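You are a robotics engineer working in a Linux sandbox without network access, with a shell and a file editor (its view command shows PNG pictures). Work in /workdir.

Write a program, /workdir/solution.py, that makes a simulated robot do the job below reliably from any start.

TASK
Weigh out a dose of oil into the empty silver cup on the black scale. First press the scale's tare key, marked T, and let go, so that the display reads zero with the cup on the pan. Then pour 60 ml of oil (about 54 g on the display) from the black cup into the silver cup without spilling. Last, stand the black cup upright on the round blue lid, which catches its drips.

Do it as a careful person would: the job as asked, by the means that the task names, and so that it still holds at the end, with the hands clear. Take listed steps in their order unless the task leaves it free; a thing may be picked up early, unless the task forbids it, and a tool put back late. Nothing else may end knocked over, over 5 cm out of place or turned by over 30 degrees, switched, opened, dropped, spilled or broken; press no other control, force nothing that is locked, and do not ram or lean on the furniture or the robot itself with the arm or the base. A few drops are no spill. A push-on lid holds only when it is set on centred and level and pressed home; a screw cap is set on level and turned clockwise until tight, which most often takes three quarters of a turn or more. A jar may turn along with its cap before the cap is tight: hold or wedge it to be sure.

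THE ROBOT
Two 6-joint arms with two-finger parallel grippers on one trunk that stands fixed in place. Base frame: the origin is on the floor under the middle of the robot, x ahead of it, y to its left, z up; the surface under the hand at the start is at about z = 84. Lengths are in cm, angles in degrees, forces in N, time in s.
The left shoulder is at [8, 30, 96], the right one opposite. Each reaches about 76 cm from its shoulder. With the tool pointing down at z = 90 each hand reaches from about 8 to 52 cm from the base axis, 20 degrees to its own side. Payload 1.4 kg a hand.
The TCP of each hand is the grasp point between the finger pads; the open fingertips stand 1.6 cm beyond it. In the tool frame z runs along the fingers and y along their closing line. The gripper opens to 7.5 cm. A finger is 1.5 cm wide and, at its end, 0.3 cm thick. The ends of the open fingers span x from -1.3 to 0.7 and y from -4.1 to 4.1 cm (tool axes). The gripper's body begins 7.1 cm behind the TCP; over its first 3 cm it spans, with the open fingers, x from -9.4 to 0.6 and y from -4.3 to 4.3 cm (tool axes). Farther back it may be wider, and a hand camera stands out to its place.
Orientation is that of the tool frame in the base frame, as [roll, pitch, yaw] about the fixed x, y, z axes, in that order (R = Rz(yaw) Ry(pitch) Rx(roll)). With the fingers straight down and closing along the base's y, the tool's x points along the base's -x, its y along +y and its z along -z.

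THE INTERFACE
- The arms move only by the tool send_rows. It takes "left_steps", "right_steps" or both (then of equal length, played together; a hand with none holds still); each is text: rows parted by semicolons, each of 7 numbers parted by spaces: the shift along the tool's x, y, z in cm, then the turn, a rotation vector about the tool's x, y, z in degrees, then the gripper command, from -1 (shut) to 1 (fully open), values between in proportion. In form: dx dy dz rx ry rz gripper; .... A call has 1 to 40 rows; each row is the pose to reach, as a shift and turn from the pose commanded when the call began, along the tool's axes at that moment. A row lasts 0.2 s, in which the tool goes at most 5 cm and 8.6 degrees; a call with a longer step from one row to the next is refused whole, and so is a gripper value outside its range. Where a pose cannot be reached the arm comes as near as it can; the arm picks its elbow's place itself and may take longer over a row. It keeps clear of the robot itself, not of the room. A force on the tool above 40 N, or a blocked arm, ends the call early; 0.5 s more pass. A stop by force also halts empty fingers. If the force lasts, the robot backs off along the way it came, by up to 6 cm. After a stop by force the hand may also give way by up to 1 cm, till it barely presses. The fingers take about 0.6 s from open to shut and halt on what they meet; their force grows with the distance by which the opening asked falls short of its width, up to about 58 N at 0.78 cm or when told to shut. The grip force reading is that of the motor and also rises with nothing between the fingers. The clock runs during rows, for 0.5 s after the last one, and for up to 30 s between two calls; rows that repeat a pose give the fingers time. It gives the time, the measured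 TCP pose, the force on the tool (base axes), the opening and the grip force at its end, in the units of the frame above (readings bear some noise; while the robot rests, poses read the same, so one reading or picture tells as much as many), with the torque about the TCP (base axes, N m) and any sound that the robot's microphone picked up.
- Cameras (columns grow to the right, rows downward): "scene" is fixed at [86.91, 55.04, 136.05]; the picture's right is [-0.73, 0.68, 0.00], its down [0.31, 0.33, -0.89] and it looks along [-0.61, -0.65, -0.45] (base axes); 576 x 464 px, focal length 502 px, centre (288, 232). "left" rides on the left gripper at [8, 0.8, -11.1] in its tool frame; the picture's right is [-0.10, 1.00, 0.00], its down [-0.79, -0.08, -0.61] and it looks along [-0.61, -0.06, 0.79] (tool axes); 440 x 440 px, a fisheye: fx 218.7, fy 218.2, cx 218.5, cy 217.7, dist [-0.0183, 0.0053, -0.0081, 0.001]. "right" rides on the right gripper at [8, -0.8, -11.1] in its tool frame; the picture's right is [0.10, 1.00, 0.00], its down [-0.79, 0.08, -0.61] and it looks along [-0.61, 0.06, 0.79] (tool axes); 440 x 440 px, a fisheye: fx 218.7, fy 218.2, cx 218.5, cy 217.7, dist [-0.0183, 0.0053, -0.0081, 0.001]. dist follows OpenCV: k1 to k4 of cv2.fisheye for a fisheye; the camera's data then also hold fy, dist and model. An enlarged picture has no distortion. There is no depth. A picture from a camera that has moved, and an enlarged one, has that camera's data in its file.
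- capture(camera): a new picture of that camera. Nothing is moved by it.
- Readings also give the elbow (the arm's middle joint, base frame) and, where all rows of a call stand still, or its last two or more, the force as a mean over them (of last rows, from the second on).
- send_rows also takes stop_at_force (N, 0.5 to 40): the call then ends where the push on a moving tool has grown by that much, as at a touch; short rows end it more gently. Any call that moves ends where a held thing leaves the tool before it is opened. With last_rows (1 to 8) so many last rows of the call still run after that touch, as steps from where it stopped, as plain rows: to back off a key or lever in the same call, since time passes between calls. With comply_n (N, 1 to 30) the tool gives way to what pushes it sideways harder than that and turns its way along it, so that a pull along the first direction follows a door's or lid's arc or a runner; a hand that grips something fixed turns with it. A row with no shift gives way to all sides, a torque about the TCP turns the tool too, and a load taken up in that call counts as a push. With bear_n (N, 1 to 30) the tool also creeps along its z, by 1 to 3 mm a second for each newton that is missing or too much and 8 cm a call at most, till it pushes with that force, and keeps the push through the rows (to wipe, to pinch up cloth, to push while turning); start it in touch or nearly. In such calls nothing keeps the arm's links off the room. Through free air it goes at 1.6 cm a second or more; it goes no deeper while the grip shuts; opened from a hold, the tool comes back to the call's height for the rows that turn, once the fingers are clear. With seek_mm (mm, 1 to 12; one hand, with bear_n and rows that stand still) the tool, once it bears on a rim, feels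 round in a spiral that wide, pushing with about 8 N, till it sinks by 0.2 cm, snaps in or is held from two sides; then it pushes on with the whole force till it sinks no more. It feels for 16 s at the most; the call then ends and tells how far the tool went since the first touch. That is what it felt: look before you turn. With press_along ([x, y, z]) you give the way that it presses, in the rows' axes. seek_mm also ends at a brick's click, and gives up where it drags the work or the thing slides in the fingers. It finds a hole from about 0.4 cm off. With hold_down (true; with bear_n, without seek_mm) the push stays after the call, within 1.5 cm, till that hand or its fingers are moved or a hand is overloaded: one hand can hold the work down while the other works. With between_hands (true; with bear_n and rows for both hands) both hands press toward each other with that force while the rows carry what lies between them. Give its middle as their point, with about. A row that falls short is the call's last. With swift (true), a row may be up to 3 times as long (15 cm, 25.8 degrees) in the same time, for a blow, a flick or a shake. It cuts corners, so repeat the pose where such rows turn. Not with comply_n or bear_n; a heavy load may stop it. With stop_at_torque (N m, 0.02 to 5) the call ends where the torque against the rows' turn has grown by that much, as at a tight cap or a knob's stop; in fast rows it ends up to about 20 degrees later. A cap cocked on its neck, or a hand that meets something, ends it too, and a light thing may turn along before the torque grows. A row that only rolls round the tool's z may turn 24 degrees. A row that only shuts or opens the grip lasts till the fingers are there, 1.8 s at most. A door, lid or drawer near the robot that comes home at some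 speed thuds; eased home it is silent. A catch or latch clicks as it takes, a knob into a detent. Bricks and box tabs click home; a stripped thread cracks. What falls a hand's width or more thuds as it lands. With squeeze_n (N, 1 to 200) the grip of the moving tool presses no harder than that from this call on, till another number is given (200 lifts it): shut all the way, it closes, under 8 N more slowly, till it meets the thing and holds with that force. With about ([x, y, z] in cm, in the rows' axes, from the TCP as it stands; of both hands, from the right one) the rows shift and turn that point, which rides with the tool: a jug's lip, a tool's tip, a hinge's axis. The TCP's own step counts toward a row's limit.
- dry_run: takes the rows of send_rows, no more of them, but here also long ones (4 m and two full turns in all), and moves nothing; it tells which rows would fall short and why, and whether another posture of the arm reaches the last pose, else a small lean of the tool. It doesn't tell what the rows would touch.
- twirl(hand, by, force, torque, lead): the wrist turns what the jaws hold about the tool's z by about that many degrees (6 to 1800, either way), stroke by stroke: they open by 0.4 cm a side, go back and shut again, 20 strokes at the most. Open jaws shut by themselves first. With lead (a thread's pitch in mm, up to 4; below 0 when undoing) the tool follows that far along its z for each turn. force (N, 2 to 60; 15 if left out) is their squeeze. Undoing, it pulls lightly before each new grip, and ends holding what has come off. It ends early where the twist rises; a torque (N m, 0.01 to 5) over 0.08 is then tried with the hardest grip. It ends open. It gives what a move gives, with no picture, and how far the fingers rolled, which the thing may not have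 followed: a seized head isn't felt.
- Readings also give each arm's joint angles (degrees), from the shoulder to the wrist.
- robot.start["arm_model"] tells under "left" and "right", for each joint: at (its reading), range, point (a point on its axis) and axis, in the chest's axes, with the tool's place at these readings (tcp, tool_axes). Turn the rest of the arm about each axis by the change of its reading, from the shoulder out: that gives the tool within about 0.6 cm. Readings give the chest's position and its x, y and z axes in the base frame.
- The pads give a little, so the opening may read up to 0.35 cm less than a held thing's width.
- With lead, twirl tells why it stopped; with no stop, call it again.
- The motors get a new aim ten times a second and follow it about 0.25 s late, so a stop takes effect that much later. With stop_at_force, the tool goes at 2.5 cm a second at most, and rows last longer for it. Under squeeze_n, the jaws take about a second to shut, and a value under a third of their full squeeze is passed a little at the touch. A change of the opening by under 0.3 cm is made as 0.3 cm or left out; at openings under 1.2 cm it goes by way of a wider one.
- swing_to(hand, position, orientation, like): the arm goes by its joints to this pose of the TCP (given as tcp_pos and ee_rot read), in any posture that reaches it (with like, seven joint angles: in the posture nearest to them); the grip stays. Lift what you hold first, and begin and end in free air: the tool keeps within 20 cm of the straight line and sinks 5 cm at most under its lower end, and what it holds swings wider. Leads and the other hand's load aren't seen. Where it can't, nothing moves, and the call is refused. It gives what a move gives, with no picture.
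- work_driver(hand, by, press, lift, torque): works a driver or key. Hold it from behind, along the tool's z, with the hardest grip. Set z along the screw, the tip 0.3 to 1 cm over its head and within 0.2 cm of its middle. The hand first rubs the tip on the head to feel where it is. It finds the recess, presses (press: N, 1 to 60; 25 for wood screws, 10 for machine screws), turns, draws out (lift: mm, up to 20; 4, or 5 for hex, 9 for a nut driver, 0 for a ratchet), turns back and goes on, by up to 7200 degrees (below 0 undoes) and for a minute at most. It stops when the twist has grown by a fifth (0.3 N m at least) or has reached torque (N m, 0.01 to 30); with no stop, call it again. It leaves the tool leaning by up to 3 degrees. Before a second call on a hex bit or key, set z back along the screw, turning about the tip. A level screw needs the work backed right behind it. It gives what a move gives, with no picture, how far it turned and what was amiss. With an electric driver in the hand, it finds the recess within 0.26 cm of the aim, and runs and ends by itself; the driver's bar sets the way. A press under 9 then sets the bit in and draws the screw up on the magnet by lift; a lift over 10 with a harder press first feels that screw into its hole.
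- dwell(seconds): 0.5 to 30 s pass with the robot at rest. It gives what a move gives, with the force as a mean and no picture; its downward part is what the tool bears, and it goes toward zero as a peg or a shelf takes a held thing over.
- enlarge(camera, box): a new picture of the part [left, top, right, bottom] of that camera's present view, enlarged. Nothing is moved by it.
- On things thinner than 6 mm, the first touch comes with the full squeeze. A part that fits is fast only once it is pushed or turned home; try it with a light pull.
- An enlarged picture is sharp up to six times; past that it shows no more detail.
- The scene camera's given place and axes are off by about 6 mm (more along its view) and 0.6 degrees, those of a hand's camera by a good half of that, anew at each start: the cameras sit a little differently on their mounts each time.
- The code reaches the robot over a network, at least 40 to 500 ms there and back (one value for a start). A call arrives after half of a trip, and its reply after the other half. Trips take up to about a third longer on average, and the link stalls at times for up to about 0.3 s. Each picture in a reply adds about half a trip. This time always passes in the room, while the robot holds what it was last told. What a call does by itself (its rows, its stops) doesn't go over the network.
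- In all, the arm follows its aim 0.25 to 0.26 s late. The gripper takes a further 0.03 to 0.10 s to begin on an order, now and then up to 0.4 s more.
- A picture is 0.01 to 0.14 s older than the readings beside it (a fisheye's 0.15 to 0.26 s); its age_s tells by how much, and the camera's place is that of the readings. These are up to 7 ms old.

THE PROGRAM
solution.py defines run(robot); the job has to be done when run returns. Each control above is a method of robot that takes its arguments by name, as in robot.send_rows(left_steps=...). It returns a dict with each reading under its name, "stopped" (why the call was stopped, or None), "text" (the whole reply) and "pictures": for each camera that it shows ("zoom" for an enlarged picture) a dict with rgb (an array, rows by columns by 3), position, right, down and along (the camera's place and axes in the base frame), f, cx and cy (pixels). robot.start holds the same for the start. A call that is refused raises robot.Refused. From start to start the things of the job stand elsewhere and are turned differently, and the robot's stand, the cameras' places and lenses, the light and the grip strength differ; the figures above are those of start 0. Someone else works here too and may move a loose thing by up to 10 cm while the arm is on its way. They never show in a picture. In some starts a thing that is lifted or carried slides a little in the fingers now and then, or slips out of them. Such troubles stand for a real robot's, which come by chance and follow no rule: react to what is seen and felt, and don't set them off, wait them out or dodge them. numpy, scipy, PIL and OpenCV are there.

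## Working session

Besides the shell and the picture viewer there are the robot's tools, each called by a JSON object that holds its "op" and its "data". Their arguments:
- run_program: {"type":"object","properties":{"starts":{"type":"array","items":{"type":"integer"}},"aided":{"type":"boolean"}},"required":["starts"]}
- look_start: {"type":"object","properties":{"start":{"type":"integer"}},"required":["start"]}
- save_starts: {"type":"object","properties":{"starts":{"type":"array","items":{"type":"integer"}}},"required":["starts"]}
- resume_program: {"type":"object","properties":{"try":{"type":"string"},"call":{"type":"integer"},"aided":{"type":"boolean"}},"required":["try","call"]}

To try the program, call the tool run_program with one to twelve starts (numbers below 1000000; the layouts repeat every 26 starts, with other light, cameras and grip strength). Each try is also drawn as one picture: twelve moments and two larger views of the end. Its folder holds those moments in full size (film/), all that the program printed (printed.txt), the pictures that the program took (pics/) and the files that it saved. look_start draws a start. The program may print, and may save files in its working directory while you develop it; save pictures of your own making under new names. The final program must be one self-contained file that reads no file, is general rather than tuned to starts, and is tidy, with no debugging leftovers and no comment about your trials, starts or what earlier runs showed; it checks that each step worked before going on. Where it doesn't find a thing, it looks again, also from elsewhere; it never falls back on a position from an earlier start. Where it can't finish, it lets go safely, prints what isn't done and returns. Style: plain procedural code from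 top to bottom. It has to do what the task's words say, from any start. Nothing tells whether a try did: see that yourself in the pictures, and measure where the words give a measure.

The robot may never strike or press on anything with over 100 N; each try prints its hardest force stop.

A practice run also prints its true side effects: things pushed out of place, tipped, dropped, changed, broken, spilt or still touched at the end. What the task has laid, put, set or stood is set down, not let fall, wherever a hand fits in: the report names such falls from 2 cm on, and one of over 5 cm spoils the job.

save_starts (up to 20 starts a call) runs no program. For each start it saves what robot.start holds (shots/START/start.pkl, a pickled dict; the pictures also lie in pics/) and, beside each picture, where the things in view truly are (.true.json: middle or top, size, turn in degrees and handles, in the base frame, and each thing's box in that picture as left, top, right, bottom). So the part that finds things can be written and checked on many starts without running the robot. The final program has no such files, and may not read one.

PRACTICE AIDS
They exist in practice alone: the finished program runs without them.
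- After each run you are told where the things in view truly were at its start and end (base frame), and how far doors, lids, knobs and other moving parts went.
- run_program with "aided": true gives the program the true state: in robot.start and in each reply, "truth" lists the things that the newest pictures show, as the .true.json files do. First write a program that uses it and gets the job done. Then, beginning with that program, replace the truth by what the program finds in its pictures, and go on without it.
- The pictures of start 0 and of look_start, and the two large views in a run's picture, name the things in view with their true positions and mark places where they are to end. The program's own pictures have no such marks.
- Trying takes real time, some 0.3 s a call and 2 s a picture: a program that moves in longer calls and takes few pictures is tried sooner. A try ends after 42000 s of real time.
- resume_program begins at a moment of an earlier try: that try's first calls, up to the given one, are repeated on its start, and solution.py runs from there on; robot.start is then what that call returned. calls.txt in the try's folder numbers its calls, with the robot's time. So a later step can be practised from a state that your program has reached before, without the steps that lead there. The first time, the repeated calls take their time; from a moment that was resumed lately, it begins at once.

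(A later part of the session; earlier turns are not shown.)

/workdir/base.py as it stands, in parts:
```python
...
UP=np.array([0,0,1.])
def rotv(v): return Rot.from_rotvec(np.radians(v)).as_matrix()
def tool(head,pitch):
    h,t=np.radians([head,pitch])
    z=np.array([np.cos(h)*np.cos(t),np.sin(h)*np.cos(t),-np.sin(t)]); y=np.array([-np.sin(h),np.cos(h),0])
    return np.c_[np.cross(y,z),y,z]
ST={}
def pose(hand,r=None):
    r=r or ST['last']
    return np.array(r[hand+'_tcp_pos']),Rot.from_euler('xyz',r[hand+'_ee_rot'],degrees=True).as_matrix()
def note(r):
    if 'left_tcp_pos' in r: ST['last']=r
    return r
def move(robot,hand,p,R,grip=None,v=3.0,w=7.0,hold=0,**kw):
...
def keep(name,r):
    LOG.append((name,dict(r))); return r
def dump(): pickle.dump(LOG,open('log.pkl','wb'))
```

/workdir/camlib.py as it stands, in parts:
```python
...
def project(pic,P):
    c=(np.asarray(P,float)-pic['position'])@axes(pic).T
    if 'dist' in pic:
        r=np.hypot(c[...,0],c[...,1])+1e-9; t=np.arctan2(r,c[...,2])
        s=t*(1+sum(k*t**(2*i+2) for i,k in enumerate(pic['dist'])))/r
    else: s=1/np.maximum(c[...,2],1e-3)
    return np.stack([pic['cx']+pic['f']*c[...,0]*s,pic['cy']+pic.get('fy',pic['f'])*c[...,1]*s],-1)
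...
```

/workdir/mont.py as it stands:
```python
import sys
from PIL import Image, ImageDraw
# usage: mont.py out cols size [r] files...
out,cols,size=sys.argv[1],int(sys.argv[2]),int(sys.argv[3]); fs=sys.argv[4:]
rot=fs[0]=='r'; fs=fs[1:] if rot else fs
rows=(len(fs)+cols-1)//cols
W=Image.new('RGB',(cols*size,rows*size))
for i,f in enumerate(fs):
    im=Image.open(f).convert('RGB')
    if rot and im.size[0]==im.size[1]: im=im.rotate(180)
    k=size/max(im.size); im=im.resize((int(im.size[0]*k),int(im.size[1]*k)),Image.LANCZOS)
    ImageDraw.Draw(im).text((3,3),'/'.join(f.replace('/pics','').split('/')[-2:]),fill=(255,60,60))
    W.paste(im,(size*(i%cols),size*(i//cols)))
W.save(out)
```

View /workdir/v/a.png

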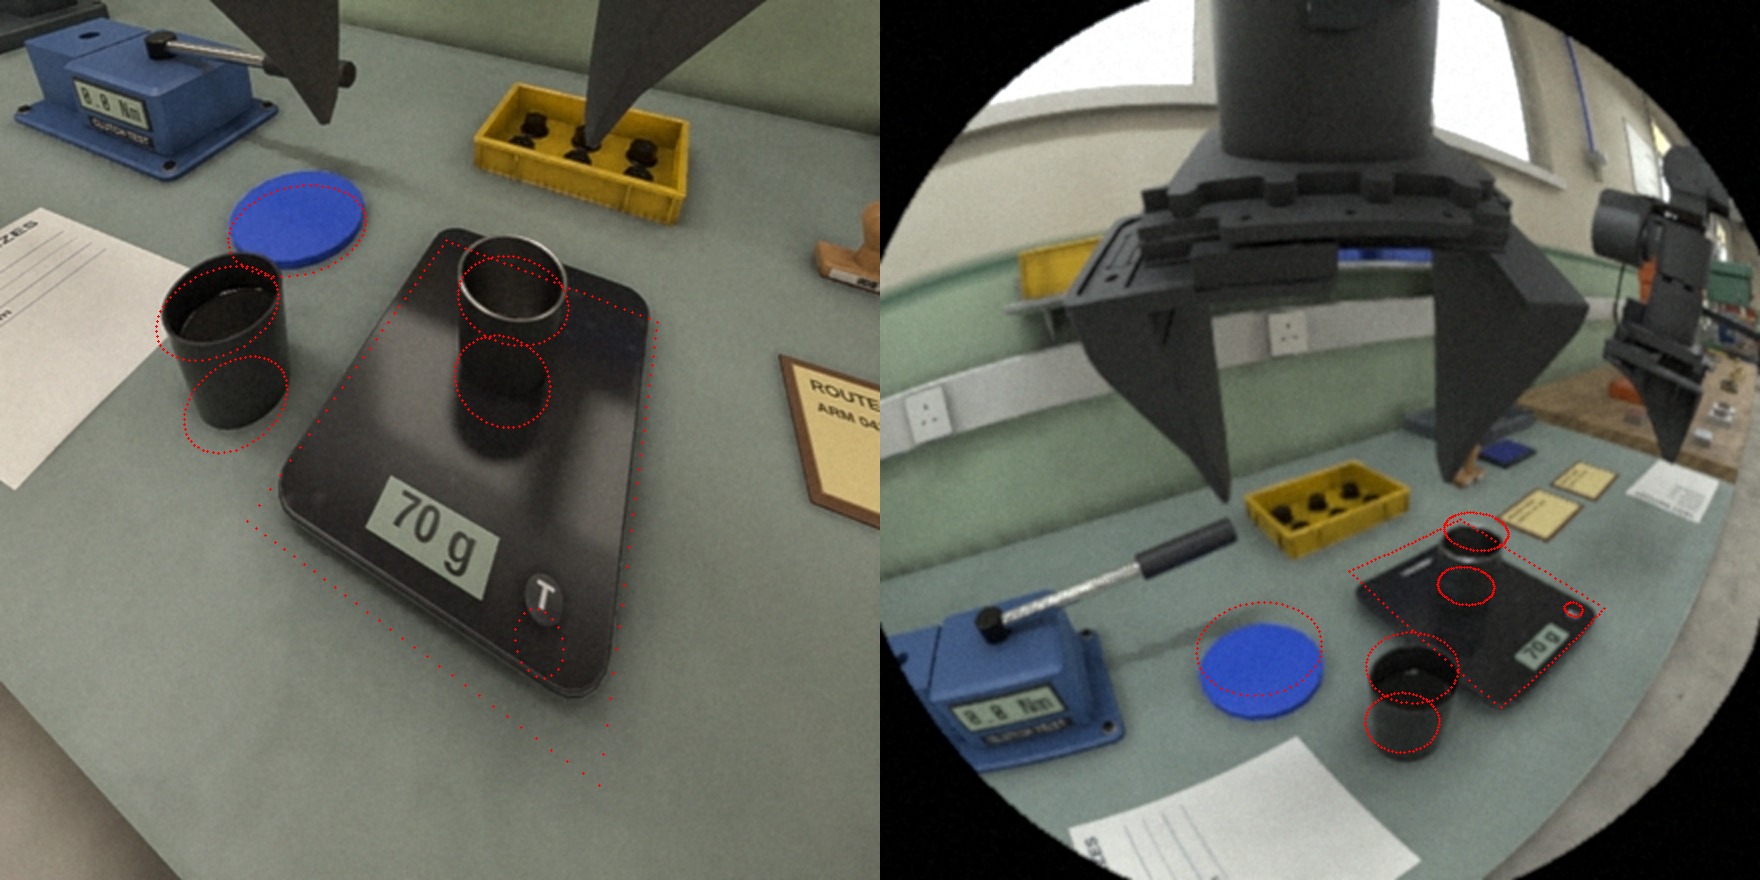

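```bash
cd /workdir; cat > ex2.py <<'EOF'
def goto(robot,hand,p,R,**kw):
    r=move(robot,hand,p,R,**kw)
    if np.linalg.norm(pose(hand)[0]-p)>0.25: r=move(robot,hand,p,R)
    return r
def shot(robot,name,cam): return keep(name,{**ST['last'],**robot.capture(camera=cam)})
def head(p,hand='right'): return np.degrees(np.arctan2(p[1]-(30 if hand=='left' else -30),p[0]-6))
def tr(r,n): return [t for t in r['truth'] if t['name']==n][0]
def run(robot):
    note(robot.start); ST['left']=ST['right']=1
    move(robot,'right',[36,-28,104],tool(10,75))
    move(robot,'left',[36,28,104],tool(-10,75))
    move(robot,'right',[40,-12,110],tool(20,62))
    r=shot(robot,'survey','right')
    key,cup,sil,lid=[np.array(tr(r,n)['centre']) for n in ['kitchen scale tare button','drip cup','oil cup','grease tub lid']]
    R=tool(head(key),70); tip=R@[-0.3,0,1.6]
    goto(robot,'right',key+[0,0,6]-tip,R,grip=-1); shot(robot,'key6','right')
    goto(robot,'right',key+[0,0,2]-tip,R); shot(robot,'key2','right')
    r=move(robot,'right',key+[0,0,-2]-tip,R,v=0.3,stop_at_force=10); print(r['text'][:200]); r=shot(robot,'key0','right'); print(tr(r,'kitchen scale tare button'))
    goto(robot,'right',key+[0,0,6]-tip,R); shot(robot,'keyup','right')
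    R=tool(head(cup),26); h=np.r_[R[:2,2],0]; h/=np.linalg.norm(h); g=np.r_[cup[:2],89.7]
    move(robot,'right',g-9*h+[0,0,10],tool(head(cup),40),grip=1); shot(robot,'cupA','right')
    goto(robot,'right',g-9*h+[0,0,3],R); shot(robot,'cupB','right')
    goto(robot,'right',g-4*h,R); shot(robot,'cupC','right')
    goto(robot,'right',g,R,v=1); shot(robot,'cupD','right'); shot(robot,'cupDs','scene')
    r=move(robot,'right',*pose('right'),grip=-1,hold=6,squeeze_n=30); print(r['right_grip_force']); shot(robot,'held','right')
    goto(robot,'right',g+[0,0,10],R,v=1); r=shot(robot,'lifted','right'); print(tr(r,'drip cup'),pose('right')[0])
    dump()
EOF
cat base.py ex2.py > solution.py
```

```text
(no output)
```

{"op": "run_program", "data": {"starts": [0], "aided": true}}

```text
start 0: the program ran to its end; ended at 28 s after 31 calls; force stops 0; side effects: drip cup is still touched; picture: runs/004_start0/film.png
truly, at the start (base frame, cm): kitchen scale tare button middle [39.4, -17.5, 85.9], slid to -0.0 (shut 0.0, open 0.2); drip cup middle [41.8, 2.6, 88.0], turned -139.0 degrees; oil cup middle [49.8, -12.0, 89.3], turned 0.0 degrees; grease tub lid middle [55.0, 9.0, 84.6], turned 0.0 degrees; drill chart middle [39.0, 20.0, 84.0], its own corners [[32.2, 9.1, 84.0], [46.9, 9.9, 84.0], [45.8, 30.9, 84.0], [31.1, 30.1, 84.0]], 100% lying open; route card pasted on hardboard middle [55.0, -36.0, 84.2], turned -86.0 degrees; counting scale middle [48.0, -12.0, 84.9], turned -90.0 degrees; clutch tester lever middle [61.0, 18.6, 95.4], turned to -0.0 degrees (shut 0.0, open 70.0); route card pasted on hardboard middle [55.0, -52.0, 84.2], turned -86.0 degrees; rubber stamp middle [70.0, -36.0, 87.9], turned -90.0 degrees; test report middle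 [39.5, -63.0, 84.0], its own corners [[31.7, -73.2, 84.0], [46.5, -73.8, 84.0], [47.3, -52.8, 84.0], [32.5, -52.2, 84.0]], 100% lying open; flange nut middle [73.2, -18.0, 85.2], turned -79.0 degrees; ink pad middle [72.0, -50.0, 84.7], turned -90.0 degrees; flange nut middle [73.2, -12.0, 85.2], turned -87.0 degrees; nut tray middle [76.0, -12.0, 86.0], turned -90.0 degrees; flange nut middle [78.8, -18.0, 85.2], turned -78.0 degrees
truly, at the end (base frame, cm): kitchen scale tare button middle [39.4, -17.5, 85.9], slid to -0.0 (shut 0.0, open 0.2); drip cup middle [42.6, 2.3, 97.6], turned -147.0 degrees; oil cup middle [49.8, -12.0, 89.3], turned 0.0 degrees; grease tub lid middle [55.0, 9.0, 84.6], turned 0.0 degrees; counting scale middle [48.0, -12.0, 84.9], turned -90.0 degrees; drill chart middle [39.0, 20.0, 84.0], its own corners [[32.2, 9.1, 84.0], [46.9, 9.9, 84.0], [45.8, 30.9, 84.0], [31.1, 30.1, 84.0]], 100% lying open; clutch tester lever middle [61.0, 18.6, 95.4], turned to -0.0 degrees (shut 0.0, open 70.0); flange nut middle [73.2, -6.0, 85.2], turned -70.0 degrees; flange nut middle [73.2, -12.0, 85.2], turned -87.0 degrees; nut tray middle [76.0, -12.0, 86.0], turned -90.0 degrees; flange nut middle [73.2, -18.0, 85.2], turned -79.0 degrees; flange nut middle [78.8, -6.0, 85.2], turned -110.0 degrees; flange nut middle [78.8, -12.0, 85.2], turned -92.0 degrees; route card pasted on hardboard middle [55.0, -36.0, 84.2], turned -86.0 degrees; flange nut middle [78.8, -18.0, 85.2], turned -78.0 degrees
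truly, parts that move: kitchen scale tare button slides from 0 (shut) to 2 (open) mm: -0 at the start, -0 to 0.1 on the way, -0 at the end; clutch tester lever turns from 0 (shut) to 70 (open) degrees: -0 at the start, -0 to -0 on the way, -0 at the end; inspection bench right drawer slides from 0 (shut) to 380 (open) mm: 0 at the start, 0 to 0 on the way, 0 at the end; inspection bench middle drawer slides from 0 (shut) to 380 (open) mm: 0 at the start, 0 to 0 on the way, 0 at the end
 err [-0.42  0.18  0.67] [ 0.6 -0.6  0.9] F [-5.8, -4.1, -6.4] w 7.49 None []
t 7.4 right -> [ 38.6 -17.8  93.3] err [0.24 0.08 0.35] [-0.2 -1.1 -0.3] F [-2.7, 0.7, 0.8] w 0.0 None []
t 8.2 right -> [ 38.6 -17.8  93.3] err [ 0.03  0.05 -0.2 ] [-0.1  0.2  0.2] F [-1.5, 0.8, 0.9] w 0.0 None []
t 9.2 right -> [ 38.6 -17.8  89.3] err [-0.03 -0.07  0.15] [-0.2  0.3  0. ] F [1.6, 1.2, 2.0] w 0.0 None []
t 12.0 right -> [ 38.6 -17.8  85.3] err [-0.29 -0.11  2.58] [-0.1  0.5  0. ] F [0.7, 1.1, 1.3] w 0.0 stopped in row 10 (right hand): the force on the tool changed by as much as was asked; the commanded pose now lies on the row's line, as far along as the tool got []
t: 12.0
left_tcp_pos: [36.08, 28.12, 103.66]
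left_ee_rot: [-180.0, 14.3, 170.4]
left_contact_force: [0.0, 0.2, 0.2]
left_moment: [-0.05, 0.02, 0.02]
left_gripper_width: 7.49
left_grip_force: 0.1
left_
{'name': 'kitchen scale tare button', 'centre': [39.4, -17.5, 85.9], 'handles': [[39.4, -17.5, 86.0]], 'moves': 'slides', 'axis': [0.0, 0.0, -1.0], 'now': 0.01, 'shut_open': [0.0, 0.2]}
t 13.1 right -> [ 38.6 -17.8  93.3] err [-0.01 -0.06 -0.55] [0.  0.8 0.1] F [0.2, 0.8, -2.4] w 0.0 None []
t 13.9 right -> [ 38.6 -17.8  93.3] err [ 0.02 -0.03 -0.15] [0.  0.4 0.1] F [-0.1, 0.4, -1.9] w 0.0 None []
t 15.8 right -> [35.1 -3.5 99.7] err [0.11 0.02 0.37] [ 0.  -0.4 -0.6] F [4.0, 4.5, 2.1] w 7.49 None []
t 17.2 right -> [35.1 -3.5 92.7] err [0.03 0.22 0.69] [ 0.5 -0.8  0.3] F [-0.6, 2.2, 3.7] w 7.49 None []
t 18.0 right -> [35.1 -3.5 92.7] err [-0.05 -0.08 -0.17] [-0.  -0.   0.2] F [-3.2, -0.3, 1.9] w 7.49 None []
t 19.1 right -> [38.8 -0.1 89.7] err [-0.27 -0.31 -0.3 ] [-0.4  0.4  0.3] F [-3.5, -2.8, 1.1] w 7.49 None []
t 19.8 right -> [38.8 -0.1 89.7] err [ 0.14  0.01 -0.05] [ 0.  -0.2 -0.2] F [-0.8, -1.2, 2.6] w 7.49 None []
t 21.3 right -> [41.8  2.6 89.7] err [0.09 0.02 0.26] [ 0.4 -0.6  0. ] F [-3.0, -3.3, 0.8] w 7.49 None []
t 22.1 right -> [41.8  2.6 89.7] err [-0.02 -0.02  0.04] [-0.1  0.1 -0. ] F [-2.8, -3.7, -0.8] w 7.49 None []
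t 24.9 right -> [41.8  2.6 89.7] err [-0.01  0.03 -0.01] [ 0.  0. -0.] F [-2.1, -2.9, 0.7] w 6.16 None []
28.5
t 27.6 right -> [41.8  2.6 99.7] err [-0.4  -0.48 -2.63] [-2.9  3.3 -0. ] F [2.1, 1.4, -4.8] w 6.16 None []
t 28.4 right -> [41.8  2.6 99.7] err [-0.08 -0.2  -0.17] [-0.4  0.3 -0.1] F [0.3, -0.9, -5.4] w 6.16 None []
{'name': 'drip cup', 'centre': [42.6, 2.3, 97.6], 'size': [6.4, 6.2, 8.0], 'yaw': -147.0, 'tilt': 0, 'foot_top_z': [93.6, 101.6]} [41.72  2.4  99.53]
```

```bash
cd /workdir; R=runs/004_start0/pics; ls $R | grep png | tr '\n' ' '; python3 mont.py v/a.png 4 440 r $(ls $R/*.png | tail -n +5)
```

```text
000_left.png 000_right.png 000_scene.png 005_right.png 008_right.png 010_right.png 013_right.png 016_right.png 018_right.png 022_right.png 025_right.png 028_right.png 029_scene.png 031_right.png 035_right.png 
```

View /workdir/v/a.png

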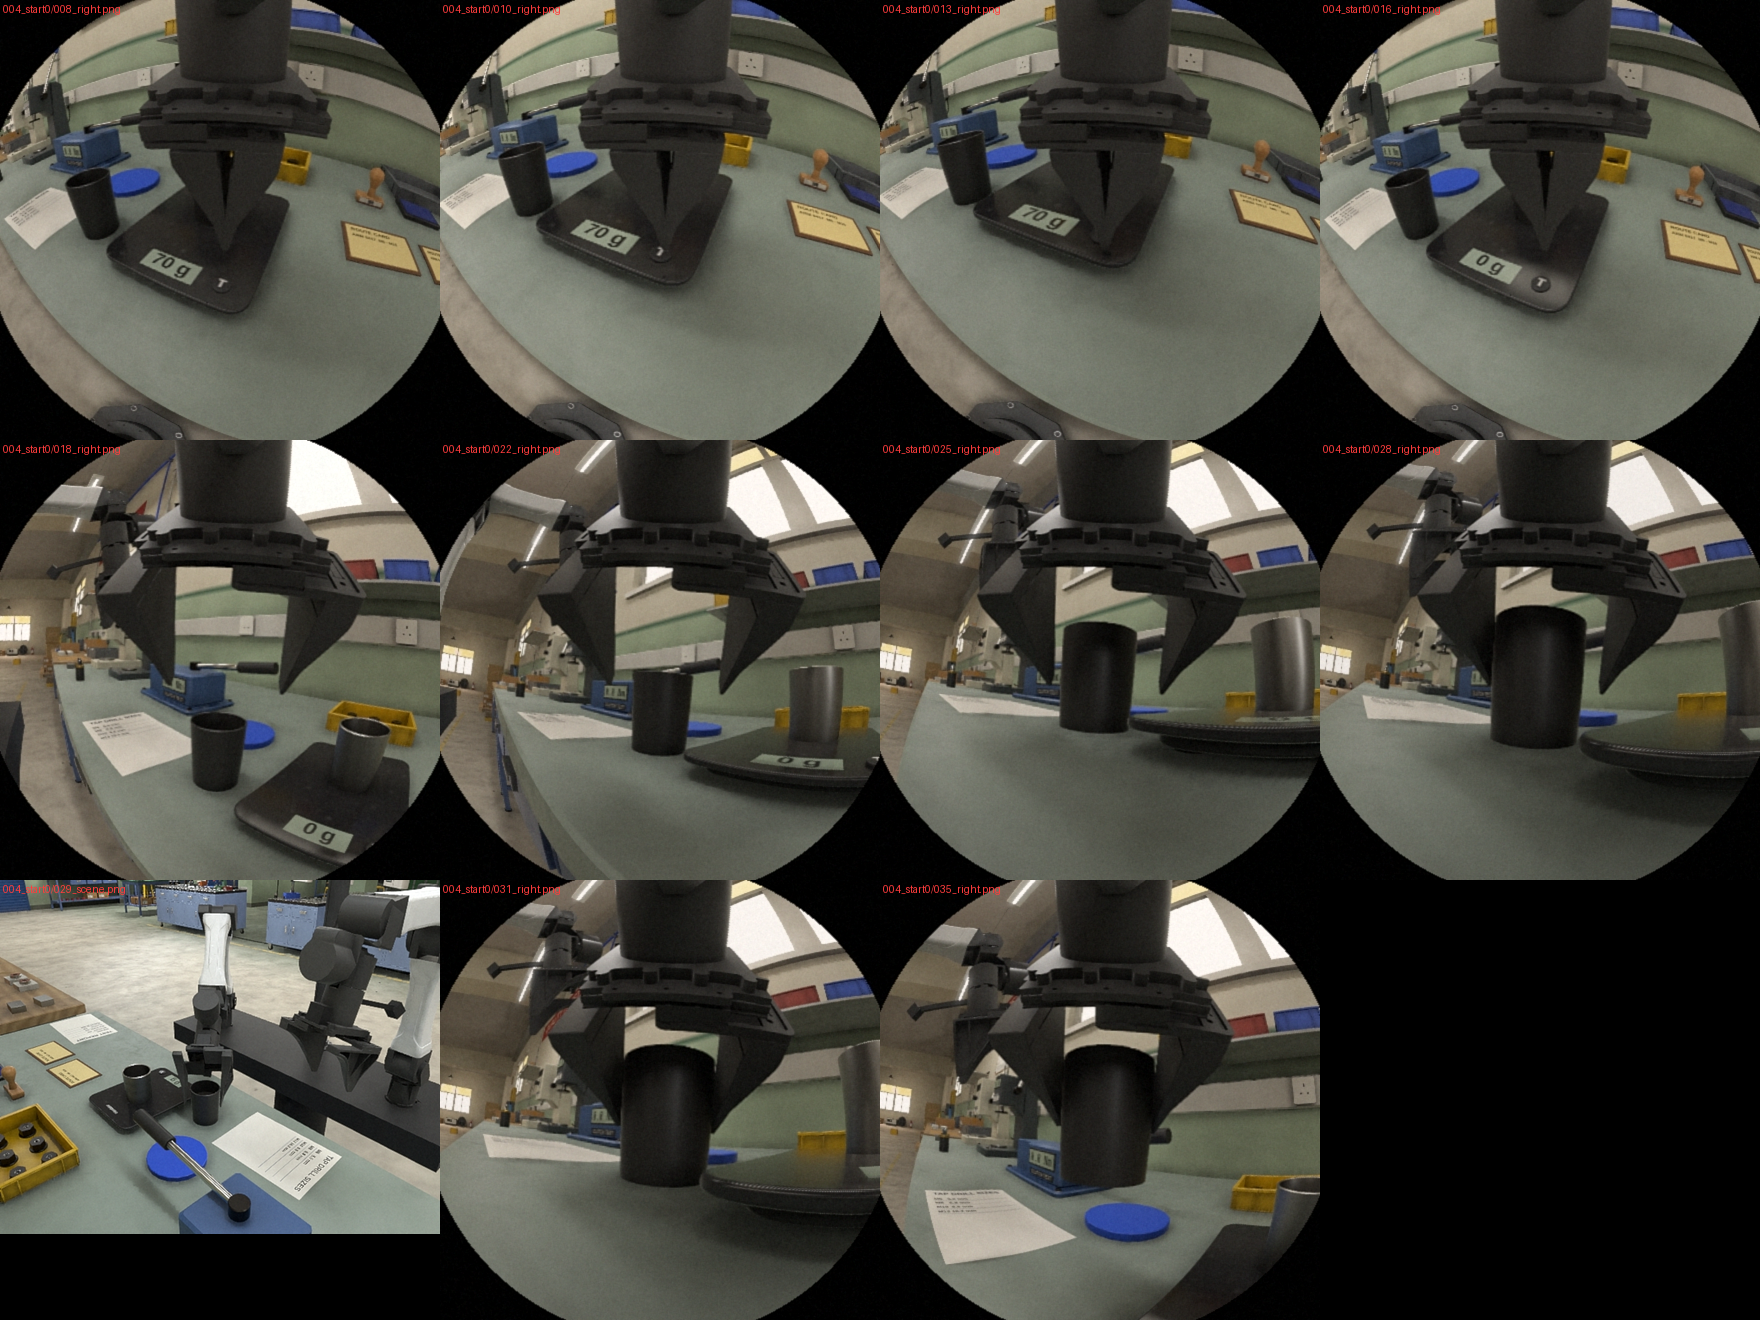

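```bash
cd /workdir; cat > ex3.py <<'EOF'
def goto(robot,hand,p,R,**kw):
    r=move(robot,hand,p,R,**kw)
    if np.linalg.norm(pose(hand)[0]-p)>0.25: r=move(robot,hand,p,R)
    return r
def shot(robot,name,cam): return keep(name,{**ST['last'],**robot.capture(camera=cam)})
def head(p,hand='right'): return np.degrees(np.arctan2(p[1]-(30 if hand=='left' else -30),p[0]-6))
def tr(r,n): return [t for t in r['truth'] if t['name']==n][0]
import sys; sys.path.insert(0,'/workdir')
from camlib import project
def run(robot):
    ST['left']=1; ST['right']=-1
    note(robot.dwell(seconds=0.5))
    r=shot(robot,'s','scene')
    sil=np.array(tr(r,'oil cup')['centre']); disp=sil+[-9.8,0,-3.5]
    move(robot,'left',disp+[-4,27,18],tool(-70,55),hold=2)
    r=shot(robot,'watch','left'); pic=r['pictures']['left']
    u=project(pic,(disp+sil+[0,0,4])/2); box=[int(u[0]-65),int(u[1]-65),int(u[0]+65),int(u[1]+65)]
    h=head(sil); R0=tool(h,26); d=np.array([np.sin(np.radians(h)),-np.cos(np.radians(h)),0])
    def pp(phi):
        T=rotv(np.cross(UP,d)*phi); s=np.radians(max(phi,25))
        lip=np.r_[sil[:2],92.8+1.6/np.sin(s)+2.0/np.tan(s)]-1.0*d
        return lip-T@(3.1*d+2.3*UP),T@R0
    p,R=pp(0)
    goto(robot,'right',p-4*d+[0,0,3],R,v=1.5); shot(robot,'p0','right')
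    for phi in [20,30,34,38,42,45,48,51,54,57]:
        move(robot,'right',*pp(phi),v=1,w=2,hold=8)
        r=shot(robot,'R%d'%phi,'right'); c=tr(r,'drip cup'); print(phi,c)
        keep('Z%d'%phi,robot.enlarge(camera='left',box=box))
    shot(robot,'s2','scene'); shot(robot,'l2','left')
    move(robot,'right',*pp(25),w=4)
    keep('Zend',robot.enlarge(camera='left',box=box))
    dump(); print('.'*1500)
EOF
cat base.py ex3.py > solution.py
```

```text
(no output)
```

{"op": "resume_program", "data": {"try": "004_start0", "call": 31, "aided": true}}

```text
start 0: the program ran to its end; ended at 69 s after 41 calls; force stops 0; side effects: drip cup is still touched; picture: runs/005_start0/film.png
truly, at the start (base frame, cm): kitchen scale tare button middle [39.4, -17.5, 85.9], slid to -0.0 (shut 0.0, open 0.2); drip cup middle [41.8, 2.6, 88.0], turned -139.0 degrees; oil cup middle [49.8, -12.0, 89.3], turned 0.0 degrees; grease tub lid middle [55.0, 9.0, 84.6], turned 0.0 degrees; drill chart middle [39.0, 20.0, 84.0], its own corners [[32.2, 9.1, 84.0], [46.9, 9.9, 84.0], [45.8, 30.9, 84.0], [31.1, 30.1, 84.0]], 100% lying open; route card pasted on hardboard middle [55.0, -36.0, 84.2], turned -86.0 degrees; counting scale middle [48.0, -12.0, 84.9], turned -90.0 degrees; clutch tester lever middle [61.0, 18.6, 95.4], turned to -0.0 degrees (shut 0.0, open 70.0); route card pasted on hardboard middle [55.0, -52.0, 84.2], turned -86.0 degrees; rubber stamp middle [70.0, -36.0, 87.9], turned -90.0 degrees; test report middle [39.5, -63.0, 84.0], its own corners [[31.7, -73.2, 84.0], [46.5, -73.8, 84.0], [47.3, -52.8, 84.0], [32.5, -52.2, 84.0]], 100% lying open; flange nut middle [73.2, -18.0, 85.2], turned -79.0 degrees; ink pad middle [72.0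, -50.0, 84.7], turned -90.0 degrees; flange nut middle [73.2, -12.0, 85.2], turned -87.0 degrees; nut tray middle [76.0, -12.0, 86.0], turned -90.0 degrees; flange nut middle [78.8, -18.0, 85.2], turned -78.0 degrees
truly, at the end (base frame, cm): kitchen scale tare button middle [39.4, -17.5, 85.9], slid to -0.0 (shut 0.0, open 0.2); drip cup middle [48.5, -7.9, 97.2], turned -168.0 degrees; oil cup middle [49.8, -12.3, 89.3], turned 1.0 degrees; grease tub lid middle [55.0, 9.0, 84.6], turned 0.0 degrees; counting scale middle [48.0, -12.0, 84.9], turned -90.0 degrees; drill chart middle [39.0, 20.0, 84.0], its own corners [[32.2, 9.1, 84.0], [46.9, 9.9, 84.0], [45.8, 30.9, 84.0], [31.1, 30.1, 84.0]], 100% lying open; clutch tester lever middle [61.0, 18.6, 95.4], turned to -0.0 degrees (shut 0.0, open 70.0); flange nut middle [73.2, -6.0, 85.2], turned -70.0 degrees; flange nut middle [73.2, -12.0, 85.2], turned -87.0 degrees; flange nut middle [73.2, -18.0, 85.2], turned -79.0 degrees; nut tray middle [76.0, -12.0, 86.0], turned -90.0 degrees; route card pasted on hardboard middle [55.0, -36.0, 84.2], turned -86.0 degrees; flange nut middle [78.8, -6.0, 85.2], turned -110.0 degrees; flange nut middle [78.8, -12.0, 85.2], turned -92.0 degrees; flange nut middle [78.8, -18.0, 85.2], turned -78.0 degrees; rubber stamp middle [70.0, -36.0, 87.9], turned -90.0 degrees
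truly, parts that move: kitchen scale tare button slides from 0 (shut) to 2 (open) mm: -0 at the start, -0 to 0.1 on the way, -0 at the end; clutch tester lever turns from 0 (shut) to 70 (open) degrees: -0 at the start, -0 to -0 on the way, -0 at the end
, 0.6, 0.7] w 6.16 None []
48 {'name': 'drip cup', 'centre': [48.9, -7.0, 96.3], 'size': [6.4, 6.2, 8.0], 'yaw': -166.0, 'tilt': 48, 'foot_top_z': [90.9, 101.6]}
t 60.1 right -> [48.  -7.6 97.4] err [ 0.05  0.04 -0.09] [-0.1  0.1 -0. ] F [-0.8, 0.4, -0.1] w 6.16 None []
51 {'name': 'drip cup', 'centre': [49.0, -7.1, 96.0], 'size': [6.4, 6.2, 8.0], 'yaw': -166.0, 'tilt': 51, 'foot_top_z': [90.6, 101.3]}
t 62.9 right -> [48.  -7.7 97.4] err [0.09 0.02 0.13] [ 0.2 -0.4  0.2] F [-0.7, -0.1, 0.3] w 6.16 None []
54 {'name': 'drip cup', 'centre': [49.1, -7.1, 96.2], 'size': [6.4, 6.2, 8.0], 'yaw': -165.0, 'tilt': 55, 'foot_top_z': [90.9, 101.5]}
t 65.7 right -> [48.  -7.7 97.4] err [0.06 0.04 0.13] [ 0.3 -0.1 -0.1] F [-0.3, 0.2, 0.9] w 6.16 None []
57 {'name': 'drip cup', 'centre': [49.1, -7.1, 96.2], 'size': [6.4, 6.2, 8.0], 'yaw': -165.0, 'tilt': 58, 'foot_top_z': [91.0, 101.4]}
t 68.5 right -> [ 48.   -7.6 100.1] err [-0.38 -0.37 -1.26] [-0.2  1.7  0. ] F [1.3, -1.1, -6.0] w 6.16 None []
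............................................................................................................................................................................................................................................................................................................................................................................................................................................................................................................................................................................................................................................................................................................................................................................................................................................................................................................................................................................................................................................................................................................................................................................................................................................................................................................................................................................................................................................................................................................................................................
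```

```bash
cd /workdir; R=runs/005_start0/pics; grep -v '\.\.\.\.' runs/005_start0/printed.txt | cut -c1-135 | head -22;  ls $R | grep png | tr '\n' ' '; Z=($(ls $R/*zoom.png)); Q=($(ls $R/*right.png)); python3 mont.py v/a.png 5 350 r ${Z[@]:0:11} ${Q[-8]} ${Q[-1]} $(ls $R/*scene.png | tail -1) $(ls $R/*left.png | tail -1)
```

```text
t 32.6 left -> [ 36.   15.  103.8] err [-0.04  0.2   0.14] [ 0.3 -0.2  0.6] F [-0.9, 1.2, -0.7] w 7.49 None []
t 34.5 right -> [ 46.7  -4.5 101.6] err [-0.34  0.4   0.14] [ 0.5 -0.3  0.4] F [-0.9, 0.5, -4.6] w 6.16 None []
t 35.3 right -> [ 46.7  -4.5 101.6] err [-0.02 -0.14  0.1 ] [ 0.4 -0.3 -0.2] F [-2.7, -1.0, -3.8] w 6.16 None []
t 39.6 right -> [48.  -7.7 99.8] err [0.21 0.13 0.81] [ 0.4 -0.1 -0.2] F [1.3, 0.2, -0.5] w 6.16 None []
20 {'name': 'drip cup', 'centre': [49.1, -7.3, 98.9], 'size': [6.4, 6.2, 8.0], 'yaw': -168.0, 'tilt': 20, 'foot_top_z': [93.9, 103.9]}
t 43.0 right -> [48.  -7.5 99. ] err [0.12 0.02 0.31] [-0.1 -0.5 -0.4] F [-0.2, 0.6, 0.5] w 6.16 None []
30 {'name': 'drip cup', 'centre': [48.9, -7.2, 97.8], 'size': [6.4, 6.2, 8.0], 'yaw': -168.0, 'tilt': 30, 'foot_top_z': [92.5, 103.0]}
t 46.0 right -> [48.  -7.5 98.5] err [ 0.04  0.03 -0.09] [ 0.2 -0.   0.2] F [-1.6, 0.4, -0.5] w 6.16 None []
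34 {'name': 'drip cup', 'centre': [48.9, -7.1, 96.8], 'size': [6.4, 6.2, 8.0], 'yaw': -167.0, 'tilt': 34, 'foot_top_z': [91.5, 102.2]}
t 48.8 right -> [48.  -7.5 98.1] err [0.05 0.1  0.01] [-0. -0. -0.] F [-0.8, -0.4, 0.4] w 6.16 None []
38 {'name': 'drip cup', 'centre': [48.9, -7.0, 96.6], 'size': [6.4, 6.2, 8.0], 'yaw': -167.0, 'tilt': 38, 'foot_top_z': [91.2, 102.0]}
t 51.7 right -> [48.  -7.5 97.8] err [ 0.03 -0.02 -0.01] [ 0.2  0.1 -0.2] F [-1.3, 0.4, 0.2] w 6.16 None []
42 {'name': 'drip cup', 'centre': [48.9, -7.1, 96.3], 'size': [6.4, 6.2, 8.0], 'yaw': -167.0, 'tilt': 43, 'foot_top_z': [90.9, 101.7]}
t 54.5 right -> [48.  -7.5 97.6] err [0.07 0.   0.  ] [-0.1  0.3  0.1] F [0.1, 0.2, 0.3] w 6.16 None []
45 {'name': 'drip cup', 'centre': [49.0, -7.1, 96.2], 'size': [6.4, 6.2, 8.0], 'yaw': -166.0, 'tilt': 45, 'foot_top_z': [90.7, 101.6]}
t 57.3 right -> [48.  -7.6 97.5] err [-0.01  0.05  0.15] [ 0.1 -0.3 -0. ] F [-0.5, 0.6, 0.7] w 6.16 None []
48 {'name': 'drip cup', 'centre': [48.9, -7.0, 96.3], 'size': [6.4, 6.2, 8.0], 'yaw': -166.0, 'tilt': 48, 'foot_top_z': [90.9, 101.6]}
t 60.1 right -> [48.  -7.6 97.4] err [ 0.05  0.04 -0.09] [-0.1  0.1 -0. ] F [-0.8, 0.4, -0.1] w 6.16 None []
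51 {'name': 'drip cup', 'centre': [49.0, -7.1, 96.0], 'size': [6.4, 6.2, 8.0], 'yaw': -166.0, 'tilt': 51, 'foot_top_z': [90.6, 101.3]}
t 62.9 right -> [48.  -7.7 97.4] err [0.09 0.02 0.13] [ 0.2 -0.4  0.2] F [-0.7, -0.1, 0.3] w 6.16 None []
54 {'name': 'drip cup', 'centre': [49.1, -7.1, 96.2], 'size': [6.4, 6.2, 8.0], 'yaw': -165.0, 'tilt': 55, 'foot_top_z': [90.9, 101.5]}
t 65.7 right -> [48.  -7.7 97.4] err [0.06 0.04 0.13] [ 0.3 -0.1 -0.1] F [-0.3, 0.2, 0.9] w 6.16 None []
037_right.png 039_scene.png 041_left.png 045_right.png 047_right.png 048_zoom.png 051_right.png 052_zoom.png 054_right.png 055_zoom.png 058_right.png 059_zoom.png 061_right.png 062_zoom.png 065_right.png 066_zoom.png 068_right.png 069_zoom.png 072_right.png 073_zoom.png 075_right.png 076_zoom.png 079_right.png 080_zoom.png 081_scene.png 082_left.png 084_zoom.png 
```

View /workdir/v/a.png

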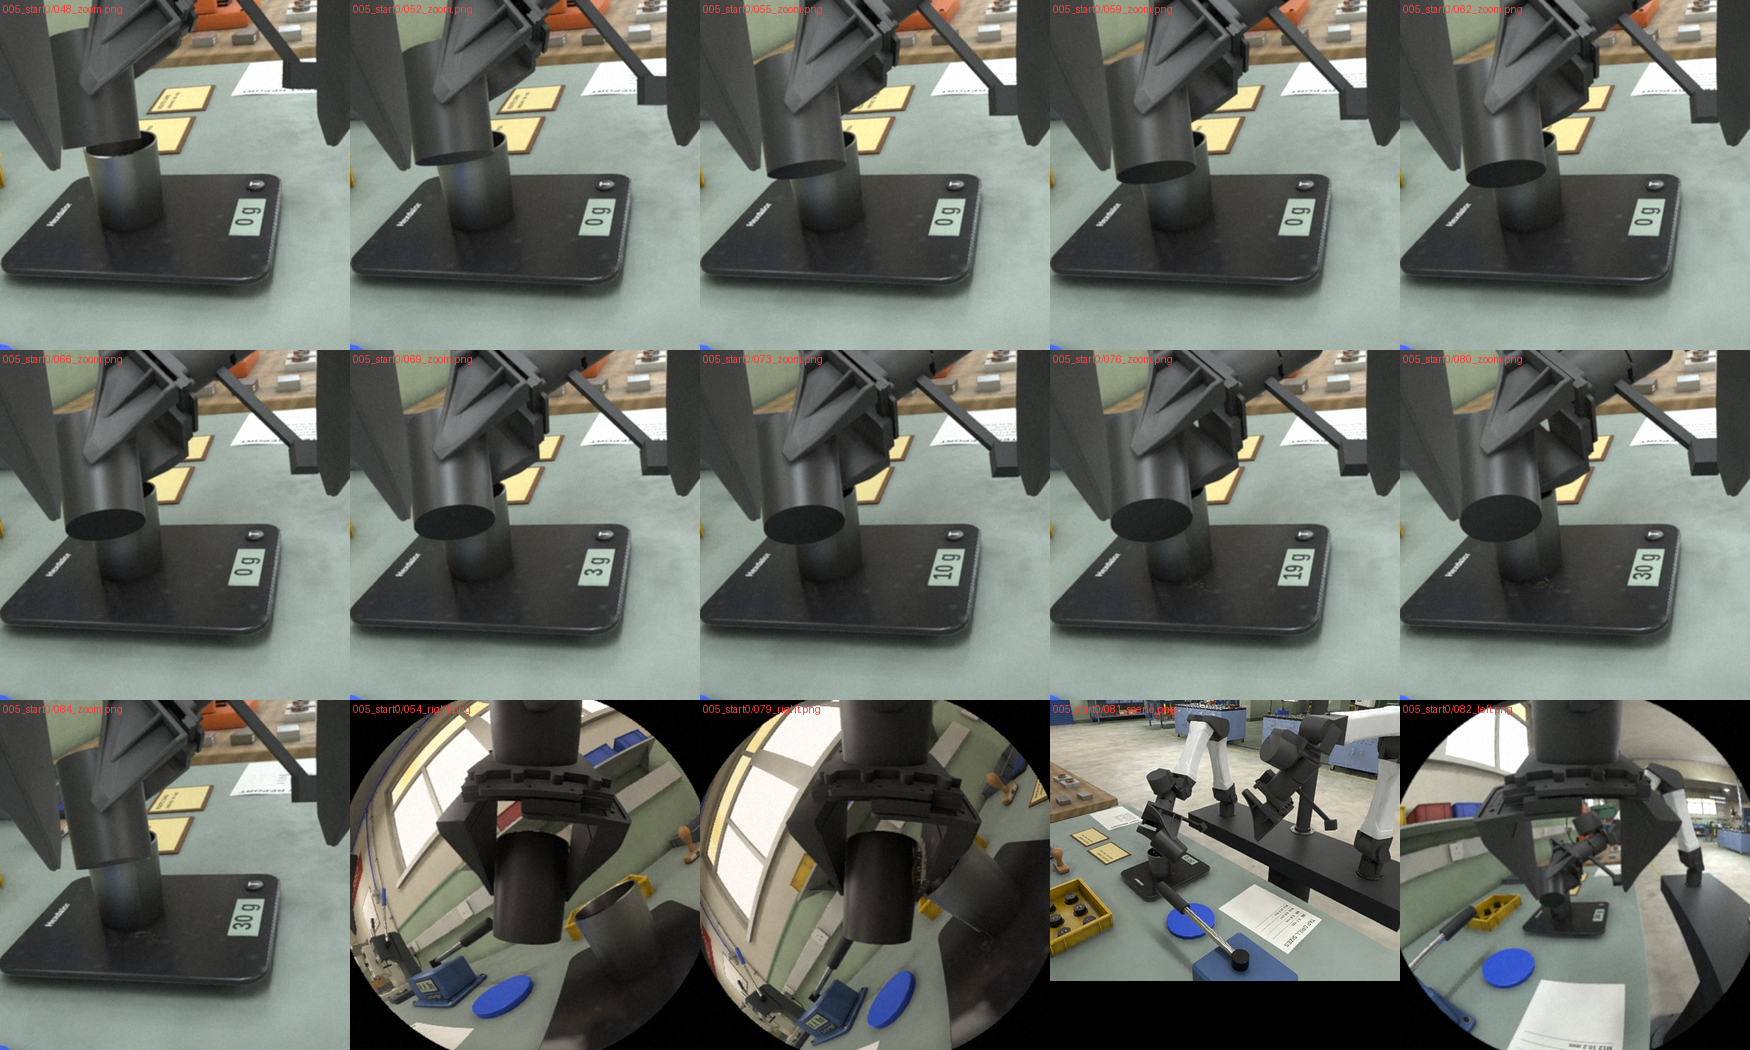

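```bash
cd /workdir; R=runs/005_start0/pics; python3 -c "
from PIL import Image
R='$R/'
W=Image.new('RGB',(1600,800))
for i,n in enumerate(['068','072','075','079']):
    W.paste(Image.open(R+n+'_right.png').rotate(180).crop((190,130,390,330)).resize((400,400),Image.BICUBIC).point(lambda v:255*(v/255)**0.6),(400*i,0))
for i,n in enumerate(['069','073','080','084']):
    W.paste(Image.open(R+n+'_zoom.png').rotate(180).crop((70,130,270,330)).resize((400,400),Image.BICUBIC).point(lambda v:255*(v/255)**0.6),(400*i,400))
W.save('v/a.png')
"; python3 -c "
import pickle
for n,r in pickle.load(open('/workdir/runs/005_start0/log.pkl','rb')):
    if n[0]=='R': print(n,[(t['centre'],t['tilt']) for t in r['truth'] if t['name']=='oil cup'], r['right_tcp_pos'])
"
```

```text
R20 [([49.8, -12.0, 89.3], 0)] [48.22, -7.52, 100.58]
R30 [([49.8, -12.0, 89.3], 0)] [48.08, -7.51, 99.33]
R34 [([49.8, -12.0, 89.3], 0)] [47.99, -7.48, 98.36]
R38 [([49.8, -12.0, 89.3], 0)] [48.0, -7.41, 98.06]
R42 [([49.8, -12.0, 89.3], 0)] [47.99, -7.54, 97.77]
R45 [([49.8, -12.0, 89.3], 0)] [48.04, -7.54, 97.63]
R48 [([49.8, -12.0, 89.3], 0)] [47.97, -7.53, 97.67]
R51 [([49.8, -12.0, 89.3], 0)] [48.05, -7.58, 97.35]
R54 [([49.8, -12.0, 89.3], 0)] [48.11, -7.65, 97.52]
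R57 [([49.8, -12.0, 89.3], 0)] [48.1, -7.69, 97.48]
```

View /workdir/v/a.png

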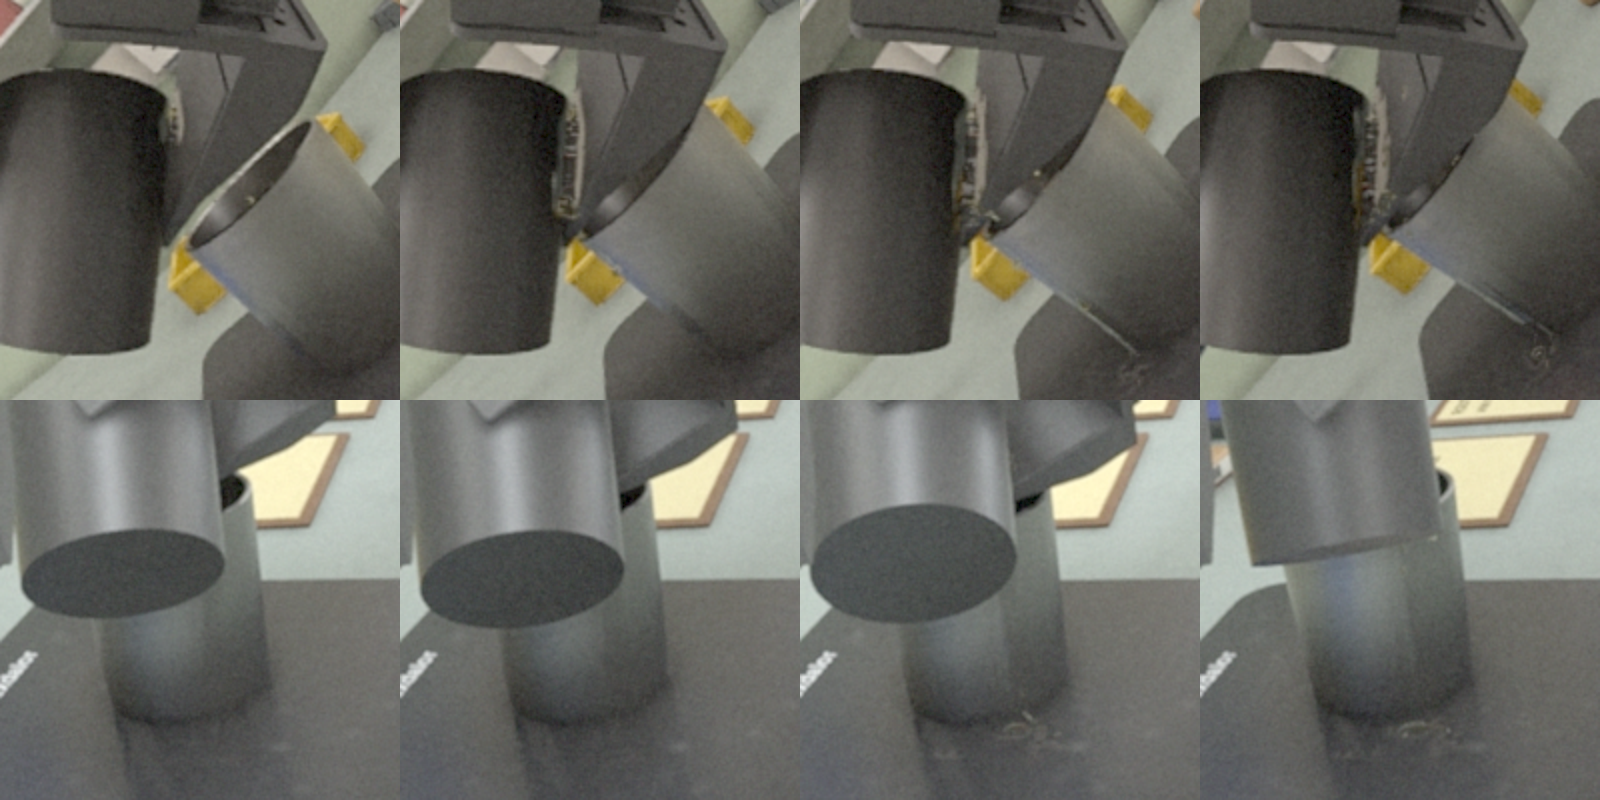

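```bash
cd /workdir; cat >> base.py <<'EOF'
def goto(robot,hand,p,R,**kw):
    r=move(robot,hand,p,R,**kw)
    if np.linalg.norm(pose(hand)[0]-p)>0.25: r=move(robot,hand,p,R)
    return r
def shot(robot,name,cam): return keep(name,{**ST['last'],**robot.capture(camera=cam)})
def head(p,hand='right'): return np.degrees(np.arctan2(p[1]-(30 if hand=='left' else -30),p[0]-6))
def tr(r,n): return [t for t in r['truth'] if t['name']==n][0]
def unit(a): return np.array([np.cos(np.radians(a)),np.sin(np.radians(a)),0])
import sys; sys.path.insert(0,'/workdir')
from camlib import project
def boxat(pic,P,half):
    u=project(pic,P); return [int(u[0]-half),int(u[1]-half),int(u[0]+half),int(u[1]+half)]
def path(robot,hand,poses,**kw):
    p0,R0=pose(hand)
    rows=[np.r_[R0.T@(p-p0),Rot.from_matrix(R0.T@R).as_rotvec(degrees=True),ST[hand]] for p,R in poses]
    return note(robot.send_rows(**{hand+'_steps':';'.join(' '.join('%.3f'%x for x in q) for q in rows)},**kw))
EOF
cat > ex4.py <<'EOF'
def run(robot):
    ST['left']=1; ST['right']=-1
    note(robot.dwell(seconds=0.5))
    r=shot(robot,'s','scene')
    sil=np.array(tr(r,'oil cup')['centre']); disp=sil+[-9.8,0,-3.5]
    move(robot,'left',sil+[-6,24,9],tool(-80,40),hold=2)
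    pic=shot(robot,'watch','left')['pictures']['left']
    box=boxat(pic,sil+[-4.5,0,2.5],50)
    h=head(sil); R0=tool(h,26); d=unit(h-25)
    def pp(phi):
        T=rotv(np.cross(UP,d)*phi); s=np.radians(max(phi,25))
        lip=np.r_[sil[:2]+[-0.8,0],92.8+1.6/np.sin(s)+3.2/np.tan(s)+1]+0.3*d
        return lip-T@(3.1*d+2.3*UP+0.5*unit(h)),T@R0
    p,R=pp(0)
    goto(robot,'right',p-4*d+[0,0,3],R,v=1.5)
    move(robot,'right',*pp(25),v=1,w=3)
    for phi in [40,45,48,51,54,57,60,63]:
        move(robot,'right',*pp(phi),v=1,w=2,hold=3)
        keep('Z%d'%phi,robot.enlarge(camera='left',box=box))
    note(robot.dwell(seconds=3)); keep('Z',robot.enlarge(camera='left',box=box))
    move(robot,'right',*pp(25),w=4)
    keep('Zend',robot.enlarge(camera='left',box=box))
    dump()
EOF
cat base.py ex4.py > solution.py
```

```text
(no output)
```

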